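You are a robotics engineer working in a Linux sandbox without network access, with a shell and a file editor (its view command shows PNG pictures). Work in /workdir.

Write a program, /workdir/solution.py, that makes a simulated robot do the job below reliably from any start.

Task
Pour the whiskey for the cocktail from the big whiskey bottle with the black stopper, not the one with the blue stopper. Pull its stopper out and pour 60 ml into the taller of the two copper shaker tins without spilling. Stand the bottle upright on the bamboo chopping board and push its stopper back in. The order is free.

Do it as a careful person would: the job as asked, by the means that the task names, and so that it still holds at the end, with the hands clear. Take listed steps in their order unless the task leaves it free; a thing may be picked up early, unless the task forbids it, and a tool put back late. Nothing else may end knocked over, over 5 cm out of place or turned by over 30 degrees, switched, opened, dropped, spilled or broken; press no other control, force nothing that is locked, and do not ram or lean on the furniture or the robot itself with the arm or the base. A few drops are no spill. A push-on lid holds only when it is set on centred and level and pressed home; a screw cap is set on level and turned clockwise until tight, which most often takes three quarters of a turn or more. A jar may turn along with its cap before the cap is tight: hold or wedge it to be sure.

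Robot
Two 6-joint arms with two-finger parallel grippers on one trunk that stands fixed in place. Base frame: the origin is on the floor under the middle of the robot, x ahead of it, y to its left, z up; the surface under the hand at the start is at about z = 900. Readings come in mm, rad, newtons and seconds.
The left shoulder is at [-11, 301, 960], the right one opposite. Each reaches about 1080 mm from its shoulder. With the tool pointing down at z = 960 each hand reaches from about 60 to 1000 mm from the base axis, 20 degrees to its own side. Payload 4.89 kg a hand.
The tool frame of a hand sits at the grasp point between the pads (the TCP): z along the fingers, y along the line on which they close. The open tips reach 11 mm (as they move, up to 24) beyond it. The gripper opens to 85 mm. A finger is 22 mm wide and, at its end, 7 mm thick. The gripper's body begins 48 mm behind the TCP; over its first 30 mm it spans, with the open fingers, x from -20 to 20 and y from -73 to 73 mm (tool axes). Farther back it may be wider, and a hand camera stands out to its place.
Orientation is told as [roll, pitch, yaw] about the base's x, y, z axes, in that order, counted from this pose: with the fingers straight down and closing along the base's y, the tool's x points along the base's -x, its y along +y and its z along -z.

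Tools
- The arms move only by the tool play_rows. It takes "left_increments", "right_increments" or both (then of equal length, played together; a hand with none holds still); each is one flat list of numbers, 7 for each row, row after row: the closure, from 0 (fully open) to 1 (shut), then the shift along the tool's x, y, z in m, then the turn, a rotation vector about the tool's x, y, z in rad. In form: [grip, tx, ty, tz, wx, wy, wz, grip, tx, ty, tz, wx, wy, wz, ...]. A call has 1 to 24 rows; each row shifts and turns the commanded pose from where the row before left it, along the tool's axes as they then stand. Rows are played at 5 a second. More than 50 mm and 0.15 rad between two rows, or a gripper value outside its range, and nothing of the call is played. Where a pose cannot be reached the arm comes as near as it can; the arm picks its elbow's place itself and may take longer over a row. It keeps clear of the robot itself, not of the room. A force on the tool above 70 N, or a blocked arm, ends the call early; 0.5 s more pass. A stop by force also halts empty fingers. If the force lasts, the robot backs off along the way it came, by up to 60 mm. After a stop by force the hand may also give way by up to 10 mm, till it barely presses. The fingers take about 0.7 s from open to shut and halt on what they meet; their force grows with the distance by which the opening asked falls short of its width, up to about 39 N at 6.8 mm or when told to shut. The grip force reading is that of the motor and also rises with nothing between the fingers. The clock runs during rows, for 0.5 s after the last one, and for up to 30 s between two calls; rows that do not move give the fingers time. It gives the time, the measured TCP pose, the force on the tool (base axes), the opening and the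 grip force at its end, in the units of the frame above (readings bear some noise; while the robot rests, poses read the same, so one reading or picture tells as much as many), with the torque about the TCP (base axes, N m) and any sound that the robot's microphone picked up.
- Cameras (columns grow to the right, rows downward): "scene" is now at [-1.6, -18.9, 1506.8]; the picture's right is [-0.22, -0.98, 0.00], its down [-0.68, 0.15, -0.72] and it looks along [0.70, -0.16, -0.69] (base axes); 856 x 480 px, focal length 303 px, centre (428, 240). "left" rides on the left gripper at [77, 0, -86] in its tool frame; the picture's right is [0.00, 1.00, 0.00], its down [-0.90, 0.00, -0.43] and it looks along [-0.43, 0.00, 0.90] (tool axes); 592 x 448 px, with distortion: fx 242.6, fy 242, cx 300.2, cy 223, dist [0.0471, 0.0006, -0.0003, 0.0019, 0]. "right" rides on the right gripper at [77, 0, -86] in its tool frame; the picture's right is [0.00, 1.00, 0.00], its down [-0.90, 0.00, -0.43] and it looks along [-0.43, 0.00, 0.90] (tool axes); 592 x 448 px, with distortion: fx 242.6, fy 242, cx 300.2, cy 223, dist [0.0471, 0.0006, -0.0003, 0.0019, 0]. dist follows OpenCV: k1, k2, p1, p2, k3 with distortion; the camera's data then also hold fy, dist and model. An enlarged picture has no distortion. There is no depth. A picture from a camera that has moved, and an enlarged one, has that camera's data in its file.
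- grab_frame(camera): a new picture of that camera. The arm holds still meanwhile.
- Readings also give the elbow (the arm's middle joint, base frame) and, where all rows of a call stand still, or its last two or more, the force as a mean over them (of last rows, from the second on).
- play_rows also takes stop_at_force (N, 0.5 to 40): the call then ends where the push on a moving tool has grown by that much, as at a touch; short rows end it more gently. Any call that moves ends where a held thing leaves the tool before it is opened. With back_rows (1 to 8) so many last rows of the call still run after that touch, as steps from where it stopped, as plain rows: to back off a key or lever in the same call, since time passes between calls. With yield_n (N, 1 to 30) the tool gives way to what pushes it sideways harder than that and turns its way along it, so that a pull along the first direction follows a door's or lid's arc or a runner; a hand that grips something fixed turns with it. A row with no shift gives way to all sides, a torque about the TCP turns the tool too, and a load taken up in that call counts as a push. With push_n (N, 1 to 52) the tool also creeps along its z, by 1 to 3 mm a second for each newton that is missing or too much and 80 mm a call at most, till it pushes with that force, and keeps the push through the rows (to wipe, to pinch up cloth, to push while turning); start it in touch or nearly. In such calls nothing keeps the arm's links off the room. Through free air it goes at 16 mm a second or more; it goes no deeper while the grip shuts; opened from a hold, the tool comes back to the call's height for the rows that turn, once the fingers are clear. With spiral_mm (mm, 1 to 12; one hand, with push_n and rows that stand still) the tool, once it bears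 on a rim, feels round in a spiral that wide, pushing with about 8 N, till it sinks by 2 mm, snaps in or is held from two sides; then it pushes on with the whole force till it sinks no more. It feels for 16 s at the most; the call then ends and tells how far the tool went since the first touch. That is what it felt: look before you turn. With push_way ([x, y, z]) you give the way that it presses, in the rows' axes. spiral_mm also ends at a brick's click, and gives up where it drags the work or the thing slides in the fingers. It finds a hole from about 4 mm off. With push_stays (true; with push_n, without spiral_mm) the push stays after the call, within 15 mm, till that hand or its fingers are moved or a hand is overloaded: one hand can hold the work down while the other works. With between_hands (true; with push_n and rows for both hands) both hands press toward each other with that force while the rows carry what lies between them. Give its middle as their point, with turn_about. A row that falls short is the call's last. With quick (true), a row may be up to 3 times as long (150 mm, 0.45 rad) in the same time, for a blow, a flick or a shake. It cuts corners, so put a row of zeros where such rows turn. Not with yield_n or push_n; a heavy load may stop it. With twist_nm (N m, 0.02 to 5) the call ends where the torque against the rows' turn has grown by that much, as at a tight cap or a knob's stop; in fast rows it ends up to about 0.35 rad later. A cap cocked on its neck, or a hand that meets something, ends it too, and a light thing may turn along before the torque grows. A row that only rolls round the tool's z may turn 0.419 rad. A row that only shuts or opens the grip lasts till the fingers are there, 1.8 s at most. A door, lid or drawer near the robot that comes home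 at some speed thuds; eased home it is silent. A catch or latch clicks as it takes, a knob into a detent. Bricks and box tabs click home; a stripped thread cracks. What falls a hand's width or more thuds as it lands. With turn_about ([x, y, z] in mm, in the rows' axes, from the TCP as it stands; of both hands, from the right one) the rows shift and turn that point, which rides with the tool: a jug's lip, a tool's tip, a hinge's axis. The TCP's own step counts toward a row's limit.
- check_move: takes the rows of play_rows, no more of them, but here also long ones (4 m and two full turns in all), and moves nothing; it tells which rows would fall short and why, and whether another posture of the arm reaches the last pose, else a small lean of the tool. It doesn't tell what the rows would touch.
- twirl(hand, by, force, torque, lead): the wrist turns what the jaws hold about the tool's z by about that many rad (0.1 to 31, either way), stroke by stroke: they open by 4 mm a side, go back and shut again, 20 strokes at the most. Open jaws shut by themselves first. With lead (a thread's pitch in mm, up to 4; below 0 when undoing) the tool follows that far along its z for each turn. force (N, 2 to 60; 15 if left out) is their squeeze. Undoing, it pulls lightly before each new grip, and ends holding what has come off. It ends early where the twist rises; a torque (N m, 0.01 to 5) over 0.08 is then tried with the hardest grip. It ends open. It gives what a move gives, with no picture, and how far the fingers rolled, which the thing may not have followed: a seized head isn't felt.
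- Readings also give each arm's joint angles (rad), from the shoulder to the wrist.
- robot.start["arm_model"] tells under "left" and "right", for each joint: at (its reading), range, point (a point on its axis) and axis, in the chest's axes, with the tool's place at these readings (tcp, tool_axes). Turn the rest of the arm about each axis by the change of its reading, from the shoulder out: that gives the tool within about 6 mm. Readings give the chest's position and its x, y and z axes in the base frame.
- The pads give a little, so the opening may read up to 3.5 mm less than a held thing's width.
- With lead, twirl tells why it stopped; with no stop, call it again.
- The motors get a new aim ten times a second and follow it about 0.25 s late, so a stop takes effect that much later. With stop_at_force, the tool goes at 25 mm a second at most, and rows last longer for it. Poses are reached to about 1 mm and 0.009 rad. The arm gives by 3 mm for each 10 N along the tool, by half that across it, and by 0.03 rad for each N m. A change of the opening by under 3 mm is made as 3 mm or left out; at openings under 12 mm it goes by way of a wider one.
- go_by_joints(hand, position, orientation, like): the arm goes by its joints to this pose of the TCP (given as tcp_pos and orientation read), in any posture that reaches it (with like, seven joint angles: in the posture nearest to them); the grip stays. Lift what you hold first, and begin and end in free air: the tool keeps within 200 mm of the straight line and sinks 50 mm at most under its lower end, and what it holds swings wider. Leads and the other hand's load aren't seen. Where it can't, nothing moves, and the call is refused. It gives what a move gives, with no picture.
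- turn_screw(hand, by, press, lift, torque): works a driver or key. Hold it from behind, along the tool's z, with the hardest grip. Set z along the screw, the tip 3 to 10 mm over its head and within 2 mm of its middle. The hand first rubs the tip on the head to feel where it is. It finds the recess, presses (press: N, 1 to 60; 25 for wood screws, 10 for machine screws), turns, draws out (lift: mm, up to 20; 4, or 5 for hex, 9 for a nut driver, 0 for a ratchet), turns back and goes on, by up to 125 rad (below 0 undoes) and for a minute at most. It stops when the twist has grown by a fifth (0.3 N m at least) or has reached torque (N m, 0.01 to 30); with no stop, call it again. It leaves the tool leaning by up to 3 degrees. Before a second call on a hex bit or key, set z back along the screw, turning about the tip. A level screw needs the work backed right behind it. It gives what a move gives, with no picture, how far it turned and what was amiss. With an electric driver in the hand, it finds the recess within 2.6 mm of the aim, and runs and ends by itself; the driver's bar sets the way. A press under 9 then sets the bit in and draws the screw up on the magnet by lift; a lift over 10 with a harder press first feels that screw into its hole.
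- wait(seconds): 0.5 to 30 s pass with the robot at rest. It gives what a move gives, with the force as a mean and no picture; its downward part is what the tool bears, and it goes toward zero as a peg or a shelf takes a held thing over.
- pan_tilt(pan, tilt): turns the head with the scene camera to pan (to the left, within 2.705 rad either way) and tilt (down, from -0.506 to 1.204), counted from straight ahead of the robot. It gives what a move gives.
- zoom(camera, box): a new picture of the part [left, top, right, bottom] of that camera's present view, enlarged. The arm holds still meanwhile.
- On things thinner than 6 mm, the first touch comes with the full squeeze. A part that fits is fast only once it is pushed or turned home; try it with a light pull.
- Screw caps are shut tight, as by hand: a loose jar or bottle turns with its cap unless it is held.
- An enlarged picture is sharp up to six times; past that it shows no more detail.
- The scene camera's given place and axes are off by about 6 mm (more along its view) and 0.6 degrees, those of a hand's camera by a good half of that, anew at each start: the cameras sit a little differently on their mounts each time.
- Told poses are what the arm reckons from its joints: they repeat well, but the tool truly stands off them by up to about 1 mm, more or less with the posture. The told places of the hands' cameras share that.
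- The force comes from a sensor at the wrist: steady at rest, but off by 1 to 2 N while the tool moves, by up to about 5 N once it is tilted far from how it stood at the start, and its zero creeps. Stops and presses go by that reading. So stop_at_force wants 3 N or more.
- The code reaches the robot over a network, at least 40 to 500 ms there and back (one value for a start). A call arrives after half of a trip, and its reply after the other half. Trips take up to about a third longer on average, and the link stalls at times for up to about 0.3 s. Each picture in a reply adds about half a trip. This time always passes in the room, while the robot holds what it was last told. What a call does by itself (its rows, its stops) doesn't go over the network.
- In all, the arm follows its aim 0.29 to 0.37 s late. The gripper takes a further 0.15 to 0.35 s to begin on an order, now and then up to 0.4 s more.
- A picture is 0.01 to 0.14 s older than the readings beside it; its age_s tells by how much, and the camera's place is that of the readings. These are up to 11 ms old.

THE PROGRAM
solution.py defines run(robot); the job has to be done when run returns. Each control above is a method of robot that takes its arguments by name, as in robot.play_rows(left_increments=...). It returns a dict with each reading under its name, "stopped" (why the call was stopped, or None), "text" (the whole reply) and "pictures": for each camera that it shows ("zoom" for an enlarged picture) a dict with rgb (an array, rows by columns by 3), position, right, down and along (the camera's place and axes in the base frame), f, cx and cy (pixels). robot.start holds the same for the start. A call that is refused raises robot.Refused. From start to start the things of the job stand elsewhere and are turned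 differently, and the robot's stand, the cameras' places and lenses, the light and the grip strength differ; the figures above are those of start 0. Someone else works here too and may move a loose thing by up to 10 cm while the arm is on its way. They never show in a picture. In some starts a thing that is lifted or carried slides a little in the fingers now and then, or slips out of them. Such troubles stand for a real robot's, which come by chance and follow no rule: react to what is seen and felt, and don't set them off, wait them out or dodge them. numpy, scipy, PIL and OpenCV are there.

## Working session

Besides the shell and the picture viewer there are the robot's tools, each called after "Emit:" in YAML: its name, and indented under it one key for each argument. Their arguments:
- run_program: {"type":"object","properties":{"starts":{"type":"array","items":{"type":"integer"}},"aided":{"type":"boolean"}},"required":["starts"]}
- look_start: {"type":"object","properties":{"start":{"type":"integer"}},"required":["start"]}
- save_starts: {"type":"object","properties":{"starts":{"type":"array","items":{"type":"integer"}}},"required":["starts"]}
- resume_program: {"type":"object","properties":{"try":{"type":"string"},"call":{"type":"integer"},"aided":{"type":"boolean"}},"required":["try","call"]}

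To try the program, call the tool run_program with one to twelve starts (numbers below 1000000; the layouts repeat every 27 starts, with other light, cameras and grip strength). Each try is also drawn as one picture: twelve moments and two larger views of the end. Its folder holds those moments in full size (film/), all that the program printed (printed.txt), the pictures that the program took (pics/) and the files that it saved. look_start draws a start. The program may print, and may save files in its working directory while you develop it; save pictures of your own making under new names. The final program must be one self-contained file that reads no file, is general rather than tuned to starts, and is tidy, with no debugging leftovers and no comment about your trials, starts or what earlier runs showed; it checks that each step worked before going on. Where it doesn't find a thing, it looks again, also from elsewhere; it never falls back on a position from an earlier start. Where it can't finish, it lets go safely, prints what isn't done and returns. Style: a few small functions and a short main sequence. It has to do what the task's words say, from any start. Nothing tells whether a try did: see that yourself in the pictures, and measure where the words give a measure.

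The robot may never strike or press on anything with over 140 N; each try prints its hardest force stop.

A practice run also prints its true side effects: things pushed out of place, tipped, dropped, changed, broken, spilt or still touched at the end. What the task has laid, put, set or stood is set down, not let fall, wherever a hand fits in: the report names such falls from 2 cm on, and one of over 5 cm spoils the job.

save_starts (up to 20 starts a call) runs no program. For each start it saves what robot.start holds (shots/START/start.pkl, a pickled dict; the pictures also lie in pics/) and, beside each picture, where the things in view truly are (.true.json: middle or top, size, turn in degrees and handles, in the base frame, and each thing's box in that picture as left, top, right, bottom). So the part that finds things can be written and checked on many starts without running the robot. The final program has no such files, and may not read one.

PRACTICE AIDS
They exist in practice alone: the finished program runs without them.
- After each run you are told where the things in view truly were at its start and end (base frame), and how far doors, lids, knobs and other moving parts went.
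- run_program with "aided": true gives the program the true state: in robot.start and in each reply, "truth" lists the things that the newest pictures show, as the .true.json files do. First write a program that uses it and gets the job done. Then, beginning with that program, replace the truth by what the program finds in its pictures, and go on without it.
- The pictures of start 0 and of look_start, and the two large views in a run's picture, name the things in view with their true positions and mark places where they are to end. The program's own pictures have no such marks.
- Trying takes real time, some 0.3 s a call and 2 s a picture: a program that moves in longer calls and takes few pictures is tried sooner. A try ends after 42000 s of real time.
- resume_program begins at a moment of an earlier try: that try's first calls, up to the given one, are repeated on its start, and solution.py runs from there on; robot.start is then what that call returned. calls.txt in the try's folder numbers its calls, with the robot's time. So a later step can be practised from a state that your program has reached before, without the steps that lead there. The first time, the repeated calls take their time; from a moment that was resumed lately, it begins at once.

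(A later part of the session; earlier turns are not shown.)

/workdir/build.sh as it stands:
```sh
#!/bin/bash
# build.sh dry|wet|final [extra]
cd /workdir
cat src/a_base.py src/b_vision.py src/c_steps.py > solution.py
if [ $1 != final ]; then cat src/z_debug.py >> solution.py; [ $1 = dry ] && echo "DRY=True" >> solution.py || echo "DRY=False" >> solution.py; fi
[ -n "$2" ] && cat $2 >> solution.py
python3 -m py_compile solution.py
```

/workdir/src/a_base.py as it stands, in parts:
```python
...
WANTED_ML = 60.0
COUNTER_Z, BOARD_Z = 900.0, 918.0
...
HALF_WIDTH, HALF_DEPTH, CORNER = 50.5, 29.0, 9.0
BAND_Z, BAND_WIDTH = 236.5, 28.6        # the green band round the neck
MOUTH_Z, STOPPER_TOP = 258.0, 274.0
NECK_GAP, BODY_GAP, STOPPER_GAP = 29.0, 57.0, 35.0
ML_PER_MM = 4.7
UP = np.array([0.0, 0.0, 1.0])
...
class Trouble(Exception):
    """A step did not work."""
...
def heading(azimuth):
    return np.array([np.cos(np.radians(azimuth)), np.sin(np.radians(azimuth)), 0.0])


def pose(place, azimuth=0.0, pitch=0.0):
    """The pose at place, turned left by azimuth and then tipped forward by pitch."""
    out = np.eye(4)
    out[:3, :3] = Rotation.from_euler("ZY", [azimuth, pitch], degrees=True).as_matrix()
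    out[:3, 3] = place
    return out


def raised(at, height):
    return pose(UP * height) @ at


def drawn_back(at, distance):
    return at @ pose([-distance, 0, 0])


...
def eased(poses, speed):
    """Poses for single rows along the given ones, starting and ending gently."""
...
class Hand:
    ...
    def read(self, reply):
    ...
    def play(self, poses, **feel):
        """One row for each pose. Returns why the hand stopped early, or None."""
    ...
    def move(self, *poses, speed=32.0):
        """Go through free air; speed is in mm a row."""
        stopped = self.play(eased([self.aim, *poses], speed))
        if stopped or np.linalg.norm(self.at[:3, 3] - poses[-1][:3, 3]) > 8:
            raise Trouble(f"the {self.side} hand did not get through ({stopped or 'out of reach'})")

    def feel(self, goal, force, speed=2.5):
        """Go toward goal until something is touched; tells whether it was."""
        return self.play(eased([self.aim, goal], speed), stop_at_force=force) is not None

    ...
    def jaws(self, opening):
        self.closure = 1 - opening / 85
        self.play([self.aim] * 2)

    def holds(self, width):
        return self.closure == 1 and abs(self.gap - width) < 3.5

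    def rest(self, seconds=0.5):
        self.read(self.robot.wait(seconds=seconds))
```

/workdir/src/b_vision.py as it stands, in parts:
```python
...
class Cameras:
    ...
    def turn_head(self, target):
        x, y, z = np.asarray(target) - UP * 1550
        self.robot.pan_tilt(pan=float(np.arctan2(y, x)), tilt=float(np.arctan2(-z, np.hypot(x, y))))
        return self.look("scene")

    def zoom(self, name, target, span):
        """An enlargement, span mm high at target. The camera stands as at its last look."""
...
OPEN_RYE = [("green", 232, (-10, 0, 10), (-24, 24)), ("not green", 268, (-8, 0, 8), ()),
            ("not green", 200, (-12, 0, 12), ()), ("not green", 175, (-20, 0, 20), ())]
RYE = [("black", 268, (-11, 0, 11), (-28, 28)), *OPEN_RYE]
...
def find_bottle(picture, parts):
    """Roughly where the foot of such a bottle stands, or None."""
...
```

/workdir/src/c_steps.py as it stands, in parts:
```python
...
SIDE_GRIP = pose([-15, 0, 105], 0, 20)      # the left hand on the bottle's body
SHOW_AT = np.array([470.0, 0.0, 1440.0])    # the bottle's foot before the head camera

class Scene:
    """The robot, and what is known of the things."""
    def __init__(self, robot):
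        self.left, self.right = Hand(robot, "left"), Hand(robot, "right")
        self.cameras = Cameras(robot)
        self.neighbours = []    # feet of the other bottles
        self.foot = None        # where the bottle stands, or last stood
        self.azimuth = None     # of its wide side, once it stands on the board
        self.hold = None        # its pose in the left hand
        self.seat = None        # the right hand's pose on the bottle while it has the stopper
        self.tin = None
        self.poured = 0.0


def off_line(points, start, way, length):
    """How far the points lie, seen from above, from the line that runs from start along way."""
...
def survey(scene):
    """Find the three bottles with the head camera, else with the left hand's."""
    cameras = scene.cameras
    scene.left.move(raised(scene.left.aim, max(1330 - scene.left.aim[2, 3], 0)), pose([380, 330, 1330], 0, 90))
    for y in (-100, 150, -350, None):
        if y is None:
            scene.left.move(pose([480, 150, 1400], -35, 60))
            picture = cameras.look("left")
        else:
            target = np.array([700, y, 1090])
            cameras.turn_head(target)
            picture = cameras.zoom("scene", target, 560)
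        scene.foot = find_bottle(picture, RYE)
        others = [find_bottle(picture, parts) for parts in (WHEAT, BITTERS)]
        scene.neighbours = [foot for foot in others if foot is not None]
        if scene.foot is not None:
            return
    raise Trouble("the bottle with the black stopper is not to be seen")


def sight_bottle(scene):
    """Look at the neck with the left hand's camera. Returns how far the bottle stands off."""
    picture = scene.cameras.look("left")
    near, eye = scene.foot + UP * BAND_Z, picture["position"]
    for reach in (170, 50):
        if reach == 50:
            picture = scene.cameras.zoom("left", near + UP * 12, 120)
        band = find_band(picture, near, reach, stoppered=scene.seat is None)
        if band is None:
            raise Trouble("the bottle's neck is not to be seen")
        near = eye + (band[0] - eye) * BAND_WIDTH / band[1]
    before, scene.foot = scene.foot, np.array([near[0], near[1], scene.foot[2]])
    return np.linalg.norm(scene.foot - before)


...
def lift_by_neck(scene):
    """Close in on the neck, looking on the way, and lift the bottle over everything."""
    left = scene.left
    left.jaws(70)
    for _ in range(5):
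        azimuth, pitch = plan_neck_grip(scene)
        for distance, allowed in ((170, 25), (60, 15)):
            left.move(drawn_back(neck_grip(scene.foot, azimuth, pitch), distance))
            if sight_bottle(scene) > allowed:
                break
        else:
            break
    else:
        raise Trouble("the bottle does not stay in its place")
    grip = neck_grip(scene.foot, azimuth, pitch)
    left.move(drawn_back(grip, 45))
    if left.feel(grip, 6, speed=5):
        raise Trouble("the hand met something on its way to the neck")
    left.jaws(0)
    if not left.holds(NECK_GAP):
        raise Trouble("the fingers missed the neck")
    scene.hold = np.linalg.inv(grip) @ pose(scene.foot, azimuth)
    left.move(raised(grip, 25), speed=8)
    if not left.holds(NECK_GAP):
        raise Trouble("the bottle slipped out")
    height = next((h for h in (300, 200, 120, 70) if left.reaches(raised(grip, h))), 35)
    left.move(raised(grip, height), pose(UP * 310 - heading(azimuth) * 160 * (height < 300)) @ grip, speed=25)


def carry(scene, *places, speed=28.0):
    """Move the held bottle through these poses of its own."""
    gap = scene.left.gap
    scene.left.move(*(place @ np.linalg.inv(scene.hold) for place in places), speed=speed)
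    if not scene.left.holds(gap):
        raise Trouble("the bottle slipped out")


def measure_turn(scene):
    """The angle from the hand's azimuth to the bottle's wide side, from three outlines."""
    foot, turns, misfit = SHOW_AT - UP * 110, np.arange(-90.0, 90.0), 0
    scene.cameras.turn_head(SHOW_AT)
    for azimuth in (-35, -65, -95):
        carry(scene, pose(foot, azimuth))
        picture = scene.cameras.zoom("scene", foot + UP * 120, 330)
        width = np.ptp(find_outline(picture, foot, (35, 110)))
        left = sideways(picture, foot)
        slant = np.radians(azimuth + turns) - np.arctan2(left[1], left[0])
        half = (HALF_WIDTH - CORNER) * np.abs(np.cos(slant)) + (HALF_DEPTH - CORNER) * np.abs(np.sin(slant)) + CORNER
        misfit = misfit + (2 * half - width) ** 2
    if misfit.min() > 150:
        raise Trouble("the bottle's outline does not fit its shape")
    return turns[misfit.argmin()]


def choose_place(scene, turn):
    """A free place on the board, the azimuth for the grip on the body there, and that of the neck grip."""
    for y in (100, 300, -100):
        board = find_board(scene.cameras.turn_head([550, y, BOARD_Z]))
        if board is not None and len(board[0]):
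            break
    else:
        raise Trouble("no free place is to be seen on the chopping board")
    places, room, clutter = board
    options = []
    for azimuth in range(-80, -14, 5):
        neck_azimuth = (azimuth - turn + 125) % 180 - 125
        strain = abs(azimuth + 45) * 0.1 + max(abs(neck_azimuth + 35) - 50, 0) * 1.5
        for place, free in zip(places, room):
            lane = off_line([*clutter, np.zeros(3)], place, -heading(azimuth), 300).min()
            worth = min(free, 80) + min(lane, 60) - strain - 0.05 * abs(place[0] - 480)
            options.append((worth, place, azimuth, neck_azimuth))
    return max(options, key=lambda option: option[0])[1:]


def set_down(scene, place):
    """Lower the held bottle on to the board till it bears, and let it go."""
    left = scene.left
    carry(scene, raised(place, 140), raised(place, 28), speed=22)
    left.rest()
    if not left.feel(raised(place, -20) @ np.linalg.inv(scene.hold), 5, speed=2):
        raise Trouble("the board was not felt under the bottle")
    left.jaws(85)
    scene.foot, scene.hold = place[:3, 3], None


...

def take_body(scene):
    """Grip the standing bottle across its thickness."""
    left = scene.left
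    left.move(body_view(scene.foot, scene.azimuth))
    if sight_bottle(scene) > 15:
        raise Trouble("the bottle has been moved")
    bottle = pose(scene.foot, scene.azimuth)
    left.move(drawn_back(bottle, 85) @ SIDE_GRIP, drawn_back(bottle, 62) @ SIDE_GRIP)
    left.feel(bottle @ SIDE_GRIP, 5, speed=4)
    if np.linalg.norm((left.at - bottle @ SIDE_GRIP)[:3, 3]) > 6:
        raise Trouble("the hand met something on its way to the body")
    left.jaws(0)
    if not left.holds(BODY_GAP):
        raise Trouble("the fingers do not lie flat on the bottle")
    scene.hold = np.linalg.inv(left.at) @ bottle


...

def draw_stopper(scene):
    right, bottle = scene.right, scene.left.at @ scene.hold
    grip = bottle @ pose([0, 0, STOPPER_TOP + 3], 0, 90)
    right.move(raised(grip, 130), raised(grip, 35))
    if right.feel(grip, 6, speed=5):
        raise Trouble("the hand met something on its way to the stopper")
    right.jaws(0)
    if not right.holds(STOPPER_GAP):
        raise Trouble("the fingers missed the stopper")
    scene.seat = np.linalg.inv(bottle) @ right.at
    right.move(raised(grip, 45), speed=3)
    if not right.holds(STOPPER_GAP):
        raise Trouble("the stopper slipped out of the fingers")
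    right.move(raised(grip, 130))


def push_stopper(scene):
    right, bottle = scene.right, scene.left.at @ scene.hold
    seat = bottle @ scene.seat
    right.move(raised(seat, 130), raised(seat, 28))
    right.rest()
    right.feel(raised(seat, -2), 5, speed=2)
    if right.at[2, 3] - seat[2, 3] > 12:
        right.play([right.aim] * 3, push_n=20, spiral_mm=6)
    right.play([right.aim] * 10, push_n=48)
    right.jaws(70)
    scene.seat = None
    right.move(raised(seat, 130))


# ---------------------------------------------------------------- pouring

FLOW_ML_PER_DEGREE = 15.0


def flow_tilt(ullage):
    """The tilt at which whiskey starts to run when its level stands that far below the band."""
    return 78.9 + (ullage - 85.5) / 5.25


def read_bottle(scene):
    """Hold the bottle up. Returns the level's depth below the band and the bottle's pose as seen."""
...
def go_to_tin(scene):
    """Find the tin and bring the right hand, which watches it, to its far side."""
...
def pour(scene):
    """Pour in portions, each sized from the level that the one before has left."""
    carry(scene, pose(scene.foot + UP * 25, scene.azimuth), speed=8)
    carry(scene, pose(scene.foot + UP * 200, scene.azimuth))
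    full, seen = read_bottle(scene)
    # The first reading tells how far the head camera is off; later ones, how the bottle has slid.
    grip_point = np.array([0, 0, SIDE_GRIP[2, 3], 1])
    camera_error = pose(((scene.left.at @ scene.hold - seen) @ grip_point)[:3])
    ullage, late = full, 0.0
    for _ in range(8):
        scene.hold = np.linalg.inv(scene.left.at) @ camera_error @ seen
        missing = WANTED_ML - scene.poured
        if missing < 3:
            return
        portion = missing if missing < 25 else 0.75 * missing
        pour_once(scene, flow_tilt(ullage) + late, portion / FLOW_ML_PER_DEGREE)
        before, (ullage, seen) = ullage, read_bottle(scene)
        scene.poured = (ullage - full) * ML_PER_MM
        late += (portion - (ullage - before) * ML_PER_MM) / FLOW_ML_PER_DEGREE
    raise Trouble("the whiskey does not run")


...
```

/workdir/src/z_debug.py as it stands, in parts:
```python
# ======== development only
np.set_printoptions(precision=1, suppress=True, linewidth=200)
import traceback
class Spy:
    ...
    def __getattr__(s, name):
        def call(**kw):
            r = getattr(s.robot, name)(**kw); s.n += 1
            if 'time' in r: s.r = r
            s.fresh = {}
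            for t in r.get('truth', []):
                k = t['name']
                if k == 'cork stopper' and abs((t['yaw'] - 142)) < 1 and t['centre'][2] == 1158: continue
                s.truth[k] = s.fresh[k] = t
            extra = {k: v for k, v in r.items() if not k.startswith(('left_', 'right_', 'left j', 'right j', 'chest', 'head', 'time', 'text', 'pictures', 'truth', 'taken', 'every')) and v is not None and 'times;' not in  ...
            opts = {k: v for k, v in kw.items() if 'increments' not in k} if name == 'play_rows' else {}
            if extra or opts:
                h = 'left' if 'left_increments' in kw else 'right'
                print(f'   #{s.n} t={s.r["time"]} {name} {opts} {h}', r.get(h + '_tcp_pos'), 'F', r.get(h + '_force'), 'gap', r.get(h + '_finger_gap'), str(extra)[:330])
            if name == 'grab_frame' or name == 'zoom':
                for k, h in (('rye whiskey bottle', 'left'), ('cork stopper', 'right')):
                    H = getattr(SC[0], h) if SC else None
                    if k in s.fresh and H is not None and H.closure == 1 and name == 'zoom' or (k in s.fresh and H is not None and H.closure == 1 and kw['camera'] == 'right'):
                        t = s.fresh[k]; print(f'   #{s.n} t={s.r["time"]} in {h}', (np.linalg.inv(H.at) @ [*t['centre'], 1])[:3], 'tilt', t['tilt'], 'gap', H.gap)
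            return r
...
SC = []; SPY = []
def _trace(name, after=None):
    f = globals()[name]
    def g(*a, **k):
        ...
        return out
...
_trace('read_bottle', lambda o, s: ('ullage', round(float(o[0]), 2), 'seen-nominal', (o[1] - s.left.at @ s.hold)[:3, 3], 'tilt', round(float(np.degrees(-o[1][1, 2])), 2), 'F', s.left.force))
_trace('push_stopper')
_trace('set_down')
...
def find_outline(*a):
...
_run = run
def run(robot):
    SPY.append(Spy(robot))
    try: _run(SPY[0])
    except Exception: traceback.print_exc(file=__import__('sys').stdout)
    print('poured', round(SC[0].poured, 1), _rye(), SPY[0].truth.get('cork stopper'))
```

```bash
cd /workdir && python3 - <<'E'
c=open('src/c_steps.py').read()
def rep(old,new,cnt=1):
    global c
    assert c.count(old)>=1,old
    c=c.replace(old,new)
rep('''        self.foot = None        # where the bottle stands, or last stood
        self.azimuth = None     # of its wide side, once it stands on the board
        self.hold = None        # its pose in the left hand
        self.seat = None        # the right hand's pose on the bottle while it has the stopper
        self.tin = None
        self.poured = 0.0
''','''        self.foot = None        # where the bottle stands, or last stood
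        self.azimuth = None     # from which the left hand takes it there
        self.ready = False      # it stands on the board with its wide side along that azimuth
        self.hold = None        # its pose in the left hand
        self.seat = None        # the right hand's pose on the bottle while it has the stopper
        self.tin = None
        self.full = None        # the level's depth below the band before the first portion
        self.poured = 0.0
''')
rep('''        scene.foot = find_bottle(picture, RYE)
''','''        scene.foot = find_bottle(picture, RYE if scene.seat is None else OPEN_RYE)
''')
rep('''    before, scene.foot = scene.foot, np.array([near[0], near[1], scene.foot[2]])
''','''    front = np.linalg.norm((near - eye)[:2]) - BAND_WIDTH / 2
    height = eye[2] + (near - eye)[2] * front / (front + BAND_WIDTH / 2) - BAND_Z
    before, scene.foot = scene.foot, np.r_[near[:2], min(COUNTER_Z, BOARD_Z, key=lambda z: abs(z - height))]
''')
rep('''    scene.hold = np.linalg.inv(grip) @ pose(scene.foot, azimuth)
''','''    scene.hold, scene.azimuth = np.linalg.inv(grip) @ pose(scene.foot, azimuth), azimuth
''')
old=c[c.index('def measure_turn'):c.index('def choose_place')]
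rep(old,'''def outline_width(slant, distance):
    """How wide the bottle looks from that far when its wide side is turned by slant, in rad."""
    edges = []
    for x, y in np.array([[1, 1], [1, -1], [-1, 1], [-1, -1]]) * [HALF_WIDTH - CORNER, HALF_DEPTH - CORNER]:
        across, beyond = x * np.cos(slant) - y * np.sin(slant), x * np.sin(slant) + y * np.cos(slant)
        edges += [(across + side) * distance / (distance + beyond) for side in (-CORNER, CORNER)]
    return np.ptp(edges, axis=0)


def measure_turn(scene):
    """The angle from the hand's azimuth to the bottle's wide side, from three outlines."""
    foot, turns, misfit = SHOW_AT - UP * 110, np.arange(-90.0, 90.0), 0
    scene.cameras.turn_head(SHOW_AT)
    for azimuth in (-35, -65, -95):
        carry(scene, pose(foot, azimuth))
        picture = scene.cameras.zoom("scene", foot + UP * 120, 330)
        width = np.ptp(find_outline(picture, foot, (35, 110)))
        misfit = misfit + (outline_width(np.radians(azimuth + turns - 90), foot[0] - picture["position"][0]) - width) ** 2
    if misfit.min() > 150:
        raise Trouble("the bottle's outline does not fit its shape")
    return turns[misfit.argmin()]


''')
old=c[c.index('def set_down'):c.index('def take_body')]
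rep(old,'''def set_down(scene):
    """Lower the held bottle over scene.foot till it bears, let it go and draw the hand back."""
    left, place = scene.left, pose(scene.foot, scene.azimuth)
    height = max((left.at @ scene.hold)[2, 3] - scene.foot[2], 28)
    carry(scene, raised(place, height), raised(place, 28), speed=22)
    left.rest()
    if not left.feel(raised(place, -20) @ np.linalg.inv(scene.hold), 5, speed=2):
        raise Trouble("nothing was felt under the bottle")
    left.jaws(85)
    scene.hold = None
    left.move(pose(-heading(scene.azimuth) * 85) @ left.aim)


def body_view(foot, azimuth):
    """Where the left hand waits and looks before it takes the body."""
    return pose(foot, azimuth) @ pose([-105, 0, 110]) @ SIDE_GRIP


def bring_to_board(scene):
    """Stand the bottle on the board with a narrow side toward the left hand."""
    survey(scene)
    lift_by_neck(scene)
    place, azimuth, neck_azimuth = choose_place(scene, measure_turn(scene))
    scene.foot, scene.azimuth = place, neck_azimuth
    carry(scene, pose(place + UP * 300, neck_azimuth))
    set_down(scene)
    scene.left.move(*(body_view(place, a) for a in np.linspace(neck_azimuth, azimuth, 5)))
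    scene.azimuth, scene.ready = azimuth, True


''')
rep('''    """Grip the standing bottle across its thickness."""
    left = scene.left
    left.move(body_view(scene.foot, scene.azimuth))
    if sight_bottle(scene) > 15:
        raise Trouble("the bottle has been moved")
''','''    """Grip the bottle across its thickness as it stands on the board."""
    left = scene.left
    if not scene.ready:
        bring_to_board(scene)
    left.move(body_view(scene.foot, scene.azimuth))
    if sight_bottle(scene) > 15:
        raise Trouble("the bottle has been moved")
''')
old=c[c.index('def draw_stopper'):c.index('# ---------------------------------------------------------------- pouring')]
rep(old,'''def draw_stopper(scene):
    take_body(scene)
    right, bottle = scene.right, scene.left.at @ scene.hold
    grip = bottle @ pose([0, 0, STOPPER_TOP + 3], 0, 90)
    right.move(raised(grip, 130), raised(grip, 35))
    if right.feel(grip, 6, speed=5):
        raise Trouble("the hand met something on its way to the stopper")
    right.jaws(0)
    if not right.holds(STOPPER_GAP):
        raise Trouble("the fingers missed the stopper")
    seat = np.linalg.inv(bottle) @ right.at
    right.move(raised(grip, 45), speed=3)
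    if not right.holds(STOPPER_GAP):
        raise Trouble("the stopper slipped out of the fingers")
    scene.seat = seat
    right.move(raised(grip, 130))


def push_stopper(scene):
    take_body(scene)
    right, bottle = scene.right, scene.left.at @ scene.hold
    seat = bottle @ scene.seat
    right.move(raised(seat, 130), raised(seat, 28))
    right.rest()
    right.heard = ""
    right.feel(raised(seat, -2), 5, speed=2)
    if right.at[2, 3] - seat[2, 3] > 12:
        right.play([right.aim] * 3, push_n=20, spiral_mm=6)
    for force in (20, 35, 50):
        if "snap" not in right.heard:
            right.play([right.aim] * 8, push_n=force)
    right.rest()
    right.jaws(70)
    scene.seat = None
    right.play(eased([right.aim, raised(seat, 130)], 30))
    scene.left.jaws(85)
    scene.hold = None
    scene.left.move(pose(-heading(scene.azimuth) * 85) @ scene.left.aim, body_view(scene.foot, scene.azimuth))
    sight_bottle(scene)


''')
rep('''    carry(scene, pose(scene.foot + UP * 25, scene.azimuth), speed=8)
''','''    if scene.hold is None:
        take_body(scene)
    go_to_tin(scene)
    carry(scene, pose(scene.foot + UP * 25, scene.azimuth), speed=8)
''')
rep('''    full, seen = read_bottle(scene)
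''','''    ullage, seen = read_bottle(scene)
    scene.full = scene.full or ullage
''')
rep('''    ullage, late = full, 0.0
''','''    late = 0.0
''')
rep('''        missing = WANTED_ML - scene.poured
        if missing < 3:
            return
''','''        scene.poured = (ullage - scene.full) * ML_PER_MM
        missing = WANTED_ML - scene.poured
        if missing < 3:
            carry(scene, pose(scene.foot + UP * 300, scene.azimuth))
            return set_down(scene)
''')
rep('''        scene.poured = (ullage - full) * ML_PER_MM
''','')
old=c[c.index('def run(robot)'):]
rep(old,'''def recover(scene):
    """After a trouble: stand the bottle down if it is held, and bring both hands clear."""
    left, right = scene.left, scene.right
    if scene.seat is None:
        right.jaws(70)
    right.play(eased([right.aim, raised(right.aim, max(1380 - right.aim[2, 3], 0)), PARKED], 25))
    if scene.hold is not None and left.gap > 20:
        set_down(scene)
    else:
        left.jaws(85)
        left.play(eased([left.aim, drawn_back(left.aim, 85)], 20))
        scene.hold, scene.ready = None, False


def run(robot):
    scene = Scene(robot)
    scene.right.move(PARKED)
    for step in (draw_stopper, pour, push_stopper):
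        for _ in range(4):
            try:
                step(scene)
                break
            except Trouble as trouble:
                print("Trouble:", trouble)
                recover(scene)
        else:
            return
''')
rep('''SHOW_AT = np''','''PARKED = pose([470, -470, 1380], 0, 90)     # the right hand out of the way
SHOW_AT = np''')
open('src/c_steps.py','w').write(c)
z=open('src/z_debug.py').read()
z=z.replace("""if extra or opts:""","""if 'stopped' in extra: extra={'stopped':extra['stopped'][:75] if 'as much as was asked' in extra['stopped'] else extra['stopped'],'heard':extra.get('heard')}
            if extra or opts or (SC and SC[0].seat is not None and SC[0].poured is not None and WANTED_ML<0 and ('right_increments' in kw or name=='wait')):""")
z=z.replace("_trace('push_stopper')","_trace('push_stopper', lambda o, s: s.right.heard)")
z=z.replace("np.set_printoptions(precision=1,","np.set_printoptions(legacy='1.25', precision=1,")
open('src/z_debug.py','w').write(z)
E
./build.sh dry
```

```text
(no output)
```

Emit:
run_program:
  starts: [13,2,0,17]
  aided: true

```text
start 13: the program ran to its end; ended at 77 s after 56 calls; force stops 0; side effects: none; picture: runs/010_start13/film.png
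truly, at the start (base frame, mm): rye whiskey bottle middle [840.0, -114.0, 1029.0], turned 85.0 degrees; large copper shaker tin middle [450.0, -285.0, 988.0], turned -125.0 degrees; chopping board top [578.0, 93.0, 918.0], turned 88.0 degrees; bitters cap middle [620.0, -195.0, 1062.0], turned 112.0 degrees; bitters bottle middle [620.0, -195.0, 984.0], turned 112.0 degrees; torn orange end middle [532.0, -117.0, 917.0], turned 90.0 degrees; cork stopper middle [804.0, -258.0, 1158.0], turned 142.0 degrees; part-peeled orange middle [591.0, 138.0, 955.0], turned 90.0 degrees; half-lifted orange peel middle [618.0, 113.0, 968.0], turned 90.0 degrees; gilt glass mug middle [637.0, -394.0, 946.0], turned 18.0 degrees; gilt rocks glass middle [485.0, -500.0, 946.0], turned 110.0 degrees
truly, at the end (base frame, mm): rye whiskey bottle middle [500.0, -2.0, 1047.0], turned 140.0 degrees; large copper shaker tin middle [450.0, -285.0, 988.0], turned -125.0 degrees; cork stopper middle [500.0, -2.0, 1176.0], turned 140.0 degrees; torn orange end middle [532.0, -117.0, 917.0], turned 90.0 degrees; bitters cap middle [620.0, -195.0, 1062.0], turned 112.0 degrees; half-lifted orange peel middle [618.0, 113.0, 968.0], turned 90.0 degrees; part-peeled orange middle [591.0, 138.0, 955.0], turned 90.0 degrees; bamboo chopping board middle [578.0, 93.0, 909.0], turned 88.0 degrees; bitters bottle middle [620.0, -195.0, 984.0], turned 112.0 degrees; orange peel middle [651.0, 102.0, 923.0]; small copper shaker tin middle [475.0, -615.0, 964.0], turned 90.0 degrees; tall copper jigger middle [600.0, -565.0, 961.0], turned 90.0 degrees
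truly, parts that move: syrup pump slides from 0 (shut) to 13 (open) mm: -0 at the start, -0 to -0 on the way, -0 at the end
 918.]), -45, 10.0)
   #34 t=52.6 play_rows {'stop_at_force': 5} left [494.7, -2.5, 1152.5] F [3.3, -0.8, -9.6] gap 29.1 {'stopped': 'stopped in row 17 (left hand): the force on the tool changed by as much as ', 'heard': None}
set_down #31-36 t=55.9 
   #37 t=57.0 play_rows {} left [403.4, -18.5, 1148.2] F [2.3, -0.4, -0.8] gap 85.1 {'left hand out of reach, approached as far as the arm can': "row 2 (row 2: the arm would meet the robot's body; short by 14.0 mm and 0.07 rad)"}
Trouble: the left hand did not get through (out of reach)
   #41 t=61.8 play_rows {} left [399.6, -19.4, 1150.4] F [3.0, -1.2, -1.5] gap 85.1 {'left hand out of reach, approached as far as the arm can': "row 2 (row 2: the arm would meet the robot's body; short by 11.0 mm and 0.0 rad)"}
   #42 t=62.6 play_rows {} left [399.5, -19.4, 1153.5] F [2.0, -0.4, -1.5] gap 85.1 {'left hand out of reach, approached as far as the arm can': "row 1 (row 1: the arm would meet the robot's body; short by 8.0 mm and 0.0 rad)"}
Trouble: the left hand did not get through (out of reach)
   #46 t=66.9 play_rows {} left [399.5, -19.4, 1153.4] F [1.7, -0.7, -1.6] gap 85.1 {'left hand out of reach, approached as far as the arm can': "row 1 (row 1: the arm would meet the robot's body; short by 6.0 mm and 0.0 rad)"}
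   #47 t=67.7 play_rows {} left [399.5, -19.4, 1153.4] F [2.0, -0.2, -1.6] gap 85.1 {'left hand out of reach, approached as far as the arm can': "row 1 (row 1: the arm would meet the robot's body; short by 10.0 mm and 0.0 rad)"}
Trouble: the left hand did not get through (out of reach)
   #51 t=72.0 play_rows {} left [399.5, -19.4, 1153.4] F [1.9, -0.5, -1.3] gap 85.1 {'left hand out of reach, approached as far as the arm can': "row 1 (row 1: the arm would meet the robot's body; short by 6.0 mm and 0.0 rad)"}
   #52 t=72.8 play_rows {} left [399.5, -19.4, 1153.4] F [2.0, -0.4, -1.6] gap 85.1 {'left hand out of reach, approached as far as the arm can': "row 1 (row 1: the arm would meet the robot's body; short by 10.0 mm and 0.0 rad)"}
Trouble: the left hand did not get through (out of reach)
   #56 t=77.0 play_rows {} left [399.5, -19.4, 1153.4] F [1.8, -0.8, -1.5] gap 85.1 {'left hand out of reach, approached as far as the arm can': "row 1 (row 1: the arm would meet the robot's body; short by 6.0 mm and 0.0 rad)"}
poured 0.0 ([500.0, -2.0, 1047.0], 140.0, 0) {'name': 'cork stopper', 'centre': [500.0, -2.0, 1176.0], 'size': [35.0, 35.0, 32.0], 'yaw': 140.0, 'tilt': 0, 'foot_top_z': [1160.0, 1192.0]}

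start 2: the program ran to its end; ended at 258 s after 137 calls; force stops 0; side effects: none; picture: runs/010_start2/film.png
truly, at the start (base frame, mm): rye whiskey bottle middle [820.0, -132.0, 1029.0], turned -134.0 degrees; large copper shaker tin middle [465.0, -229.0, 988.0], turned -172.0 degrees; chopping board top [578.0, 92.0, 918.0], turned 88.0 degrees; bitters cap middle [620.0, -196.0, 1062.0], turned 112.0 degrees; part-peeled orange middle [591.0, 137.0, 955.0], turned 90.0 degrees; half-lifted orange peel middle [618.0, 113.0, 968.0], turned 90.0 degrees; torn orange end middle [532.0, -117.0, 917.0], turned 90.0 degrees; bitters bottle middle [620.0, -196.0, 984.0], turned 112.0 degrees; bamboo chopping board middle [578.0, 92.0, 909.0], turned 88.0 degrees
truly, at the end (base frame, mm): rye whiskey bottle middle [490.0, -7.0, 1047.0], turned -46.0 degrees; large copper shaker tin middle [465.0, -229.0, 988.0], turned -172.0 degrees; chopping board top [578.0, 92.0, 918.0], turned 88.0 degrees; cork stopper middle [490.0, -7.0, 1176.0], turned -44.0 degrees; part-peeled orange middle [591.0, 137.0, 955.0], turned 90.0 degrees; half-lifted orange peel middle [618.0, 113.0, 968.0], turned 90.0 degrees; bamboo chopping board middle [578.0, 92.0, 909.0], turned 88.0 degrees; torn orange end middle [532.0, -117.0, 917.0], turned 90.0 degrees; orange peel middle [651.0, 101.0, 923.0]; bitters cap middle [620.0, -196.0, 1062.0], turned 112.0 degrees; bitters bottle middle [620.0, -196.0, 984.0], turned 112.0 degrees; cork stopper middle [804.0, -259.0, 1158.0], turned 142.0 degrees
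truly, parts that move: syrup pump slides from 0 (shut) to 13 (open) mm: -0 at the start, -0 to -0 on the way, -0 at the end
=184.5 in right [19.8  0.5  2.9] tilt 0 gap 34.9
watch_tin #104-105 t=184.5 (0.7, 'err', array([ 6.5, -8.5]))
   #111 t=199.6 wait {} right [517.7, -418.4, 1326.2] F [-0.6, -0.6, -0.1] gap 34.9 {}
   #112 t=199.6 in left [ 6.9 -0.6 28.6] tilt 0 gap 56.7
   #112 t=199.6 in right [19.8  0.5  2.9] tilt 0 gap 34.9
      outline [-57.9  49.6] 107.5
read_bottle #107-112 t=199.6 ('ullage', 112.16, 'seen-nominal', array([ 1.3, -4.3, -1.6]), 'tilt', -0.06, 'F', array([  0.1,  -1.1, -12.1]))
   #115 t=208.1 wait {} right [517.8, -418.4, 1326.2] F [-0.5, -0.6, -0.3] gap 34.9 {}
   #116 t=212.5 play_rows {'stop_at_force': 5} left [476.9, 5.9, 1023.5] F [0.7, -1.1, -8.1] gap 56.7 {'stopped': 'stopped in row 19 (left hand): the force on the tool changed by as much as ', 'heard': None}
set_down #113-118 t=216.2 
   #121 t=218.3 in right [19.8  0.5  2.9] tilt 0 gap 34.9
sight_bottle #119-121 t=218.3 (3.5, 'err', array([ 2.2, -2. ]), ([489.0, -6.0, 1047.0], -45.0, 0))
   #123 t=225.7 play_rows {'stop_at_force': 5} left [480.5, 3.6, 1022.9] F [-0.1, -0.9, 0.5] gap 85.3 {}
take_body #118-124 t=228.2 (60.1, array([-0.3, -0.6,  1. ]))
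   #125 t=232.8 play_rows {} right [490.5, -7.7, 1222.2] F [-0.2, -0.8, -0.2] gap 34.9 {}
   #126 t=234.1 wait {} right [490.6, -7.7, 1222.2] F [-0.1, -0.7, -0.4] gap 34.9 {}
   #127 t=236.7 play_rows {'stop_at_force': 5} right [489.9, -7.8, 1212.0] F [0.5, -0.9, 1.2] gap 34.9 {'stopped': 'stopped in row 10 (right hand): the force on the tool changed by as much as', 'heard': None}
   #128 t=241.8 play_rows {'push_n': 20, 'spiral_mm': 6} right [488.1, -6.8, 1196.5] F [-0.2, -0.4, 2.0] gap 34.9 {'stopped': 'stopped in row 3 (right hand): it sank and bears again, or is held from two sides; the commanded pose is now the measured one', 'heard': None}
   #129 t=244.2 play_rows {'push_n': 20} right [488.1, -6.5, 1195.8] F [-0.6, -1.1, 21.1] gap 34.9 {}
   #130 t=246.7 play_rows {'push_n': 35} right [487.9, -6.1, 1194.5] F [-0.4, 1.2, 36.2] gap 34.9 {'heard': 'snap'}
   #131 t=247.9 wait {} right [487.9, -6.2, 1194.4] F [-0.6, 0.5, 35.8] gap 34.9 {}
   #132 t=250.2 play_rows {} right [488.1, -6.1, 1194.5] F [-0.6, -1.0, 0.0] gap 70.3 {}
sight_bottle #135-137 t=256.9 (1.8, 'err', array([ 2.9, -1.6]), ([490.0, -7.0, 1047.0], -46.0, 0))
push_stopper #118-137 t=256.9 snap
poured -0.6 ([490.0, -7.0, 1047.0], -46.0, 0) {'name': 'cork stopper', 'centre': [490.0, -7.0, 1176.0], 'size': [35.0, 35.0, 32.0], 'yaw': -44.0, 'tilt': 0, 'foot_top_z': [1160.0, 1192.0]}

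start 0: the program ran to its end; ended at 293 s after 188 calls; force stops 0; side effects: none; picture: runs/010_start0/film.png
truly, at the start (base frame, mm): rye whiskey bottle middle [650.0, -189.0, 1029.0], turned 129.0 degrees; large copper shaker tin middle [451.0, -299.0, 988.0], turned 178.0 degrees; chopping board top [528.0, 93.0, 918.0], turned 88.0 degrees; cork stopper middle [650.0, -189.0, 1158.0], turned 129.0 degrees; bitters cap middle [570.0, -195.0, 1062.0], turned 112.0 degrees; cork stopper middle [754.0, -258.0, 1158.0], turned 142.0 degrees; half-lifted orange peel middle [568.0, 113.0, 968.0], turned 90.0 degrees; part-peeled orange middle [541.0, 137.0, 955.0], turned 90.0 degrees; bitters bottle middle [570.0, -195.0, 984.0], turned 112.0 degrees; gilt glass mug middle [587.0, -394.0, 946.0], turned 18.0 degrees; gilt rocks glass middle [435.0, -500.0, 946.0], turned 110.0 degrees; tall copper jigger middle [550.0, -565.0, 961.0], turned 90.0 degrees; bamboo chopping board middle [528.0, 93.0, 909.0], turned 88.0 degrees; small copper shaker tin middle [425.0, -615.0, 964.0], turned 90.0 degrees; orange peel middle [601.0, 102.0, 923.0]; torn orange end middle [482.0, -117.0, 917.0], turned 90.0 degrees
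truly, at the end (base frame, mm): rye whiskey bottle middle [475.0, 9.0, 1047.0], turned 134.0 degrees; large copper shaker tin middle [451.0, -299.0, 988.0], turned 178.0 degrees; chopping board top [528.0, 93.0, 918.0], turned 88.0 degrees; cork stopper middle [475.0, 9.0, 1176.0], turned 134.0 degrees; part-peeled orange middle [541.0, 137.0, 955.0], turned 90.0 degrees; half-lifted orange peel middle [568.0, 113.0, 968.0], turned 90.0 degrees; bamboo chopping board middle [528.0, 93.0, 909.0], turned 88.0 degrees; orange peel middle [601.0, 102.0, 923.0]; torn orange end middle [482.0, -117.0, 917.0], turned 90.0 degrees; bitters cap middle [570.0, -195.0, 1062.0], turned 112.0 degrees; bitters bottle middle [570.0, -195.0, 984.0], turned 112.0 degrees; cork stopper middle [754.0, -258.0, 1158.0], turned 142.0 degrees; tall copper jigger middle [550.0, -565.0, 961.0], turned 90.0 degrees; small copper shaker tin middle [425.0, -615.0, 964.0], turned 90.0 degrees
truly, parts that move: syrup pump slides from 0 (shut) to 13 (open) mm: -0 at the start, -0 to -0 on the way, -0 at the end
ap 29.4
      outline [-39.7  59.2] 98.9
   #121 t=182.3 in left [ 47.8  -0.5 -90.9] tilt 0 gap 29.4
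      outline [-44.2  65.4] 109.6
   #123 t=184.8 in left [ 48.4  -0.1 -91.2] tilt 0 gap 29.4
      outline [-40.2  66.2] 106.3
measure_turn #115-123 t=184.8 (0.0, 'true', -2.0, 'F', array([-0.1,  1.9, -7.4]))
choose_place #123-125 t=186.3 (array([479.,   6., 918.]), -45, -45.0)
   #129 t=198.8 play_rows {'stop_at_force': 5} left [478.9, 8.5, 1150.5] F [-1.9, 1.3, -5.3] gap 29.4 {'stopped': 'stopped in row 19 (left hand): the force on the tool changed by as much as ', 'heard': None}
set_down #126-131 t=202.5 
sight_bottle #133-135 t=205.4 (2.3, 'err', array([ 4.7, -4.4]), ([476.0, 12.0, 1047.0], 133.0, 0))
   #137 t=212.2 play_rows {'stop_at_force': 5} left [469.2, 18.7, 1022.9] F [-2.7, 1.2, 1.3] gap 85.2 {}
Trouble: the fingers do not lie flat on the bottle
survey #142-147 t=228.6 ('err', array([4., 5.]), [array([ 735., -248.,  900.]), array([ 550., -185.,  900.])])
plan_neck_grip #148-149 t=230.7 (-45, 30)
sight_bottle #150-152 t=234.5 (20.8, 'err', array([ 6.5, -5. ]), ([476.0, 11.0, 1047.0], 134.0, 0))
sight_bottle #153-155 t=236.8 (1.4, 'err', array([ 5.2, -4.5]), ([476.0, 11.0, 1047.0], 134.0, 0))
   #157 t=241.6 play_rows {'stop_at_force': 6} left [478.6, 8.2, 1151.2] F [-1.6, 1.3, 1.7] gap 70.4 {}
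lift_by_neck #147-161 t=248.9 (array([-1.6,  0.8, -9.6]), 29.4)
   #165 t=252.2 in left [ 49.6  -0.2 -91.2] tilt 1 gap 29.4
      outline [-39.2  59.7] 98.9
   #167 t=254.7 in left [ 49.3  -0.2 -91.7] tilt 1 gap 29.4
      outline [-44.5  65.4] 110.0
   #169 t=257.2 in left [ 49.5  -0.2 -91.9] tilt 1 gap 29.4
      outline [-41.   65.8] 106.7
measure_turn #161-169 t=257.2 (0.0, 'true', -1.0, 'F', array([ 0. ,  2.9, -8.1]))
choose_place #169-171 t=258.8 (array([479.,   6., 918.]), -45, -45.0)
   #175 t=271.2 play_rows {'stop_at_force': 5} left [477.2, 7.9, 1151.3] F [-1.6, -0.5, -6.5] gap 29.4 {'stopped': 'stopped in row 18 (left hand): the force on the tool changed by as much as ', 'heard': None}
set_down #172-177 t=274.8 
sight_bottle #179-181 t=277.6 (1.2, 'err', array([ 5.1, -4.2]), ([474.0, 9.0, 1047.0], 134.0, 0))
   #183 t=284.6 play_rows {'stop_at_force': 5} left [468.0, 15.9, 1022.8] F [-5.1, 3.2, 1.4] gap 85.2 {}
Trouble: the fingers do not lie flat on the bottle
poured 0.0 ([475.0, 9.0, 1047.0], 134.0, 0) {'name': 'cork stopper', 'centre': [475.0, 9.0, 1176.0], 'size': [35.0, 35.0, 32.0], 'yaw': 134.0, 'tilt': 0, 'foot_top_z': [1160.0, 1192.0]}

start 17: the program ran to its end; ended at 57 s after 85 calls; force stops 0; side effects: none; picture: runs/010_start17/film.png
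truly, at the start (base frame, mm): rye whiskey bottle middle [939.0, -155.0, 1029.0], turned 131.0 degrees; large copper shaker tin middle [490.0, -234.0, 988.0], turned 159.0 degrees; chopping board top [578.0, 142.0, 918.0], turned 88.0 degrees; bitters cap middle [620.0, -146.0, 1062.0], turned 112.0 degrees; bitters bottle middle [620.0, -146.0, 984.0], turned 112.0 degrees; part-peeled orange middle [591.0, 187.0, 955.0], turned 90.0 degrees; half-lifted orange peel middle [618.0, 163.0, 968.0], turned 90.0 degrees; cork stopper middle [804.0, -209.0, 1158.0], turned 142.0 degrees; gilt rocks glass middle [485.0, -450.0, 946.0], turned 110.0 degrees; torn orange end middle [532.0, -67.0, 917.0], turned 90.0 degrees; gilt glass mug middle [636.0, -344.0, 946.0], turned 18.0 degrees; bamboo chopping board middle [578.0, 142.0, 909.0], turned 88.0 degrees
truly, at the end (base frame, mm): rye whiskey bottle middle [939.0, -155.0, 1029.0], turned 131.0 degrees; large copper shaker tin middle [490.0, -234.0, 988.0], turned 159.0 degrees; chopping board top [578.0, 142.0, 918.0], turned 88.0 degrees; small copper shaker tin middle [475.0, -565.0, 964.0], turned 90.0 degrees; tall copper jigger middle [600.0, -515.0, 961.0], turned 90.0 degrees; black muddler middle [590.0, -625.0, 1004.0], turned 90.0 degrees
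truly, parts that move: syrup pump slides from 0 (shut) to 13 (open) mm: -0 at the start, -0 to -0 on the way, -0 at the end
survey #1-5 t=7.1 ('err', array([51., -3.]), [array([ 840., -212.,  900.]), array([ 640., -143.,  900.])])
Trouble: the bottle is out of reach
survey #22-26 t=20.6 ('err', array([51., -3.]), [array([ 840., -212.,  900.]), array([ 640., -143.,  900.])])
Trouble: the bottle is out of reach
survey #43-47 t=33.6 ('err', array([51., -3.]), [array([ 845., -215.,  900.]), array([ 640., -143.,  900.])])
Trouble: the bottle is out of reach
survey #64-68 t=46.7 ('err', array([51., -3.]), [array([ 845., -215.,  900.]), array([ 640., -143.,  900.])])
Trouble: the bottle is out of reach
poured 0.0 ([939.0, -155.0, 1029.0], 131.0, 0) None
```

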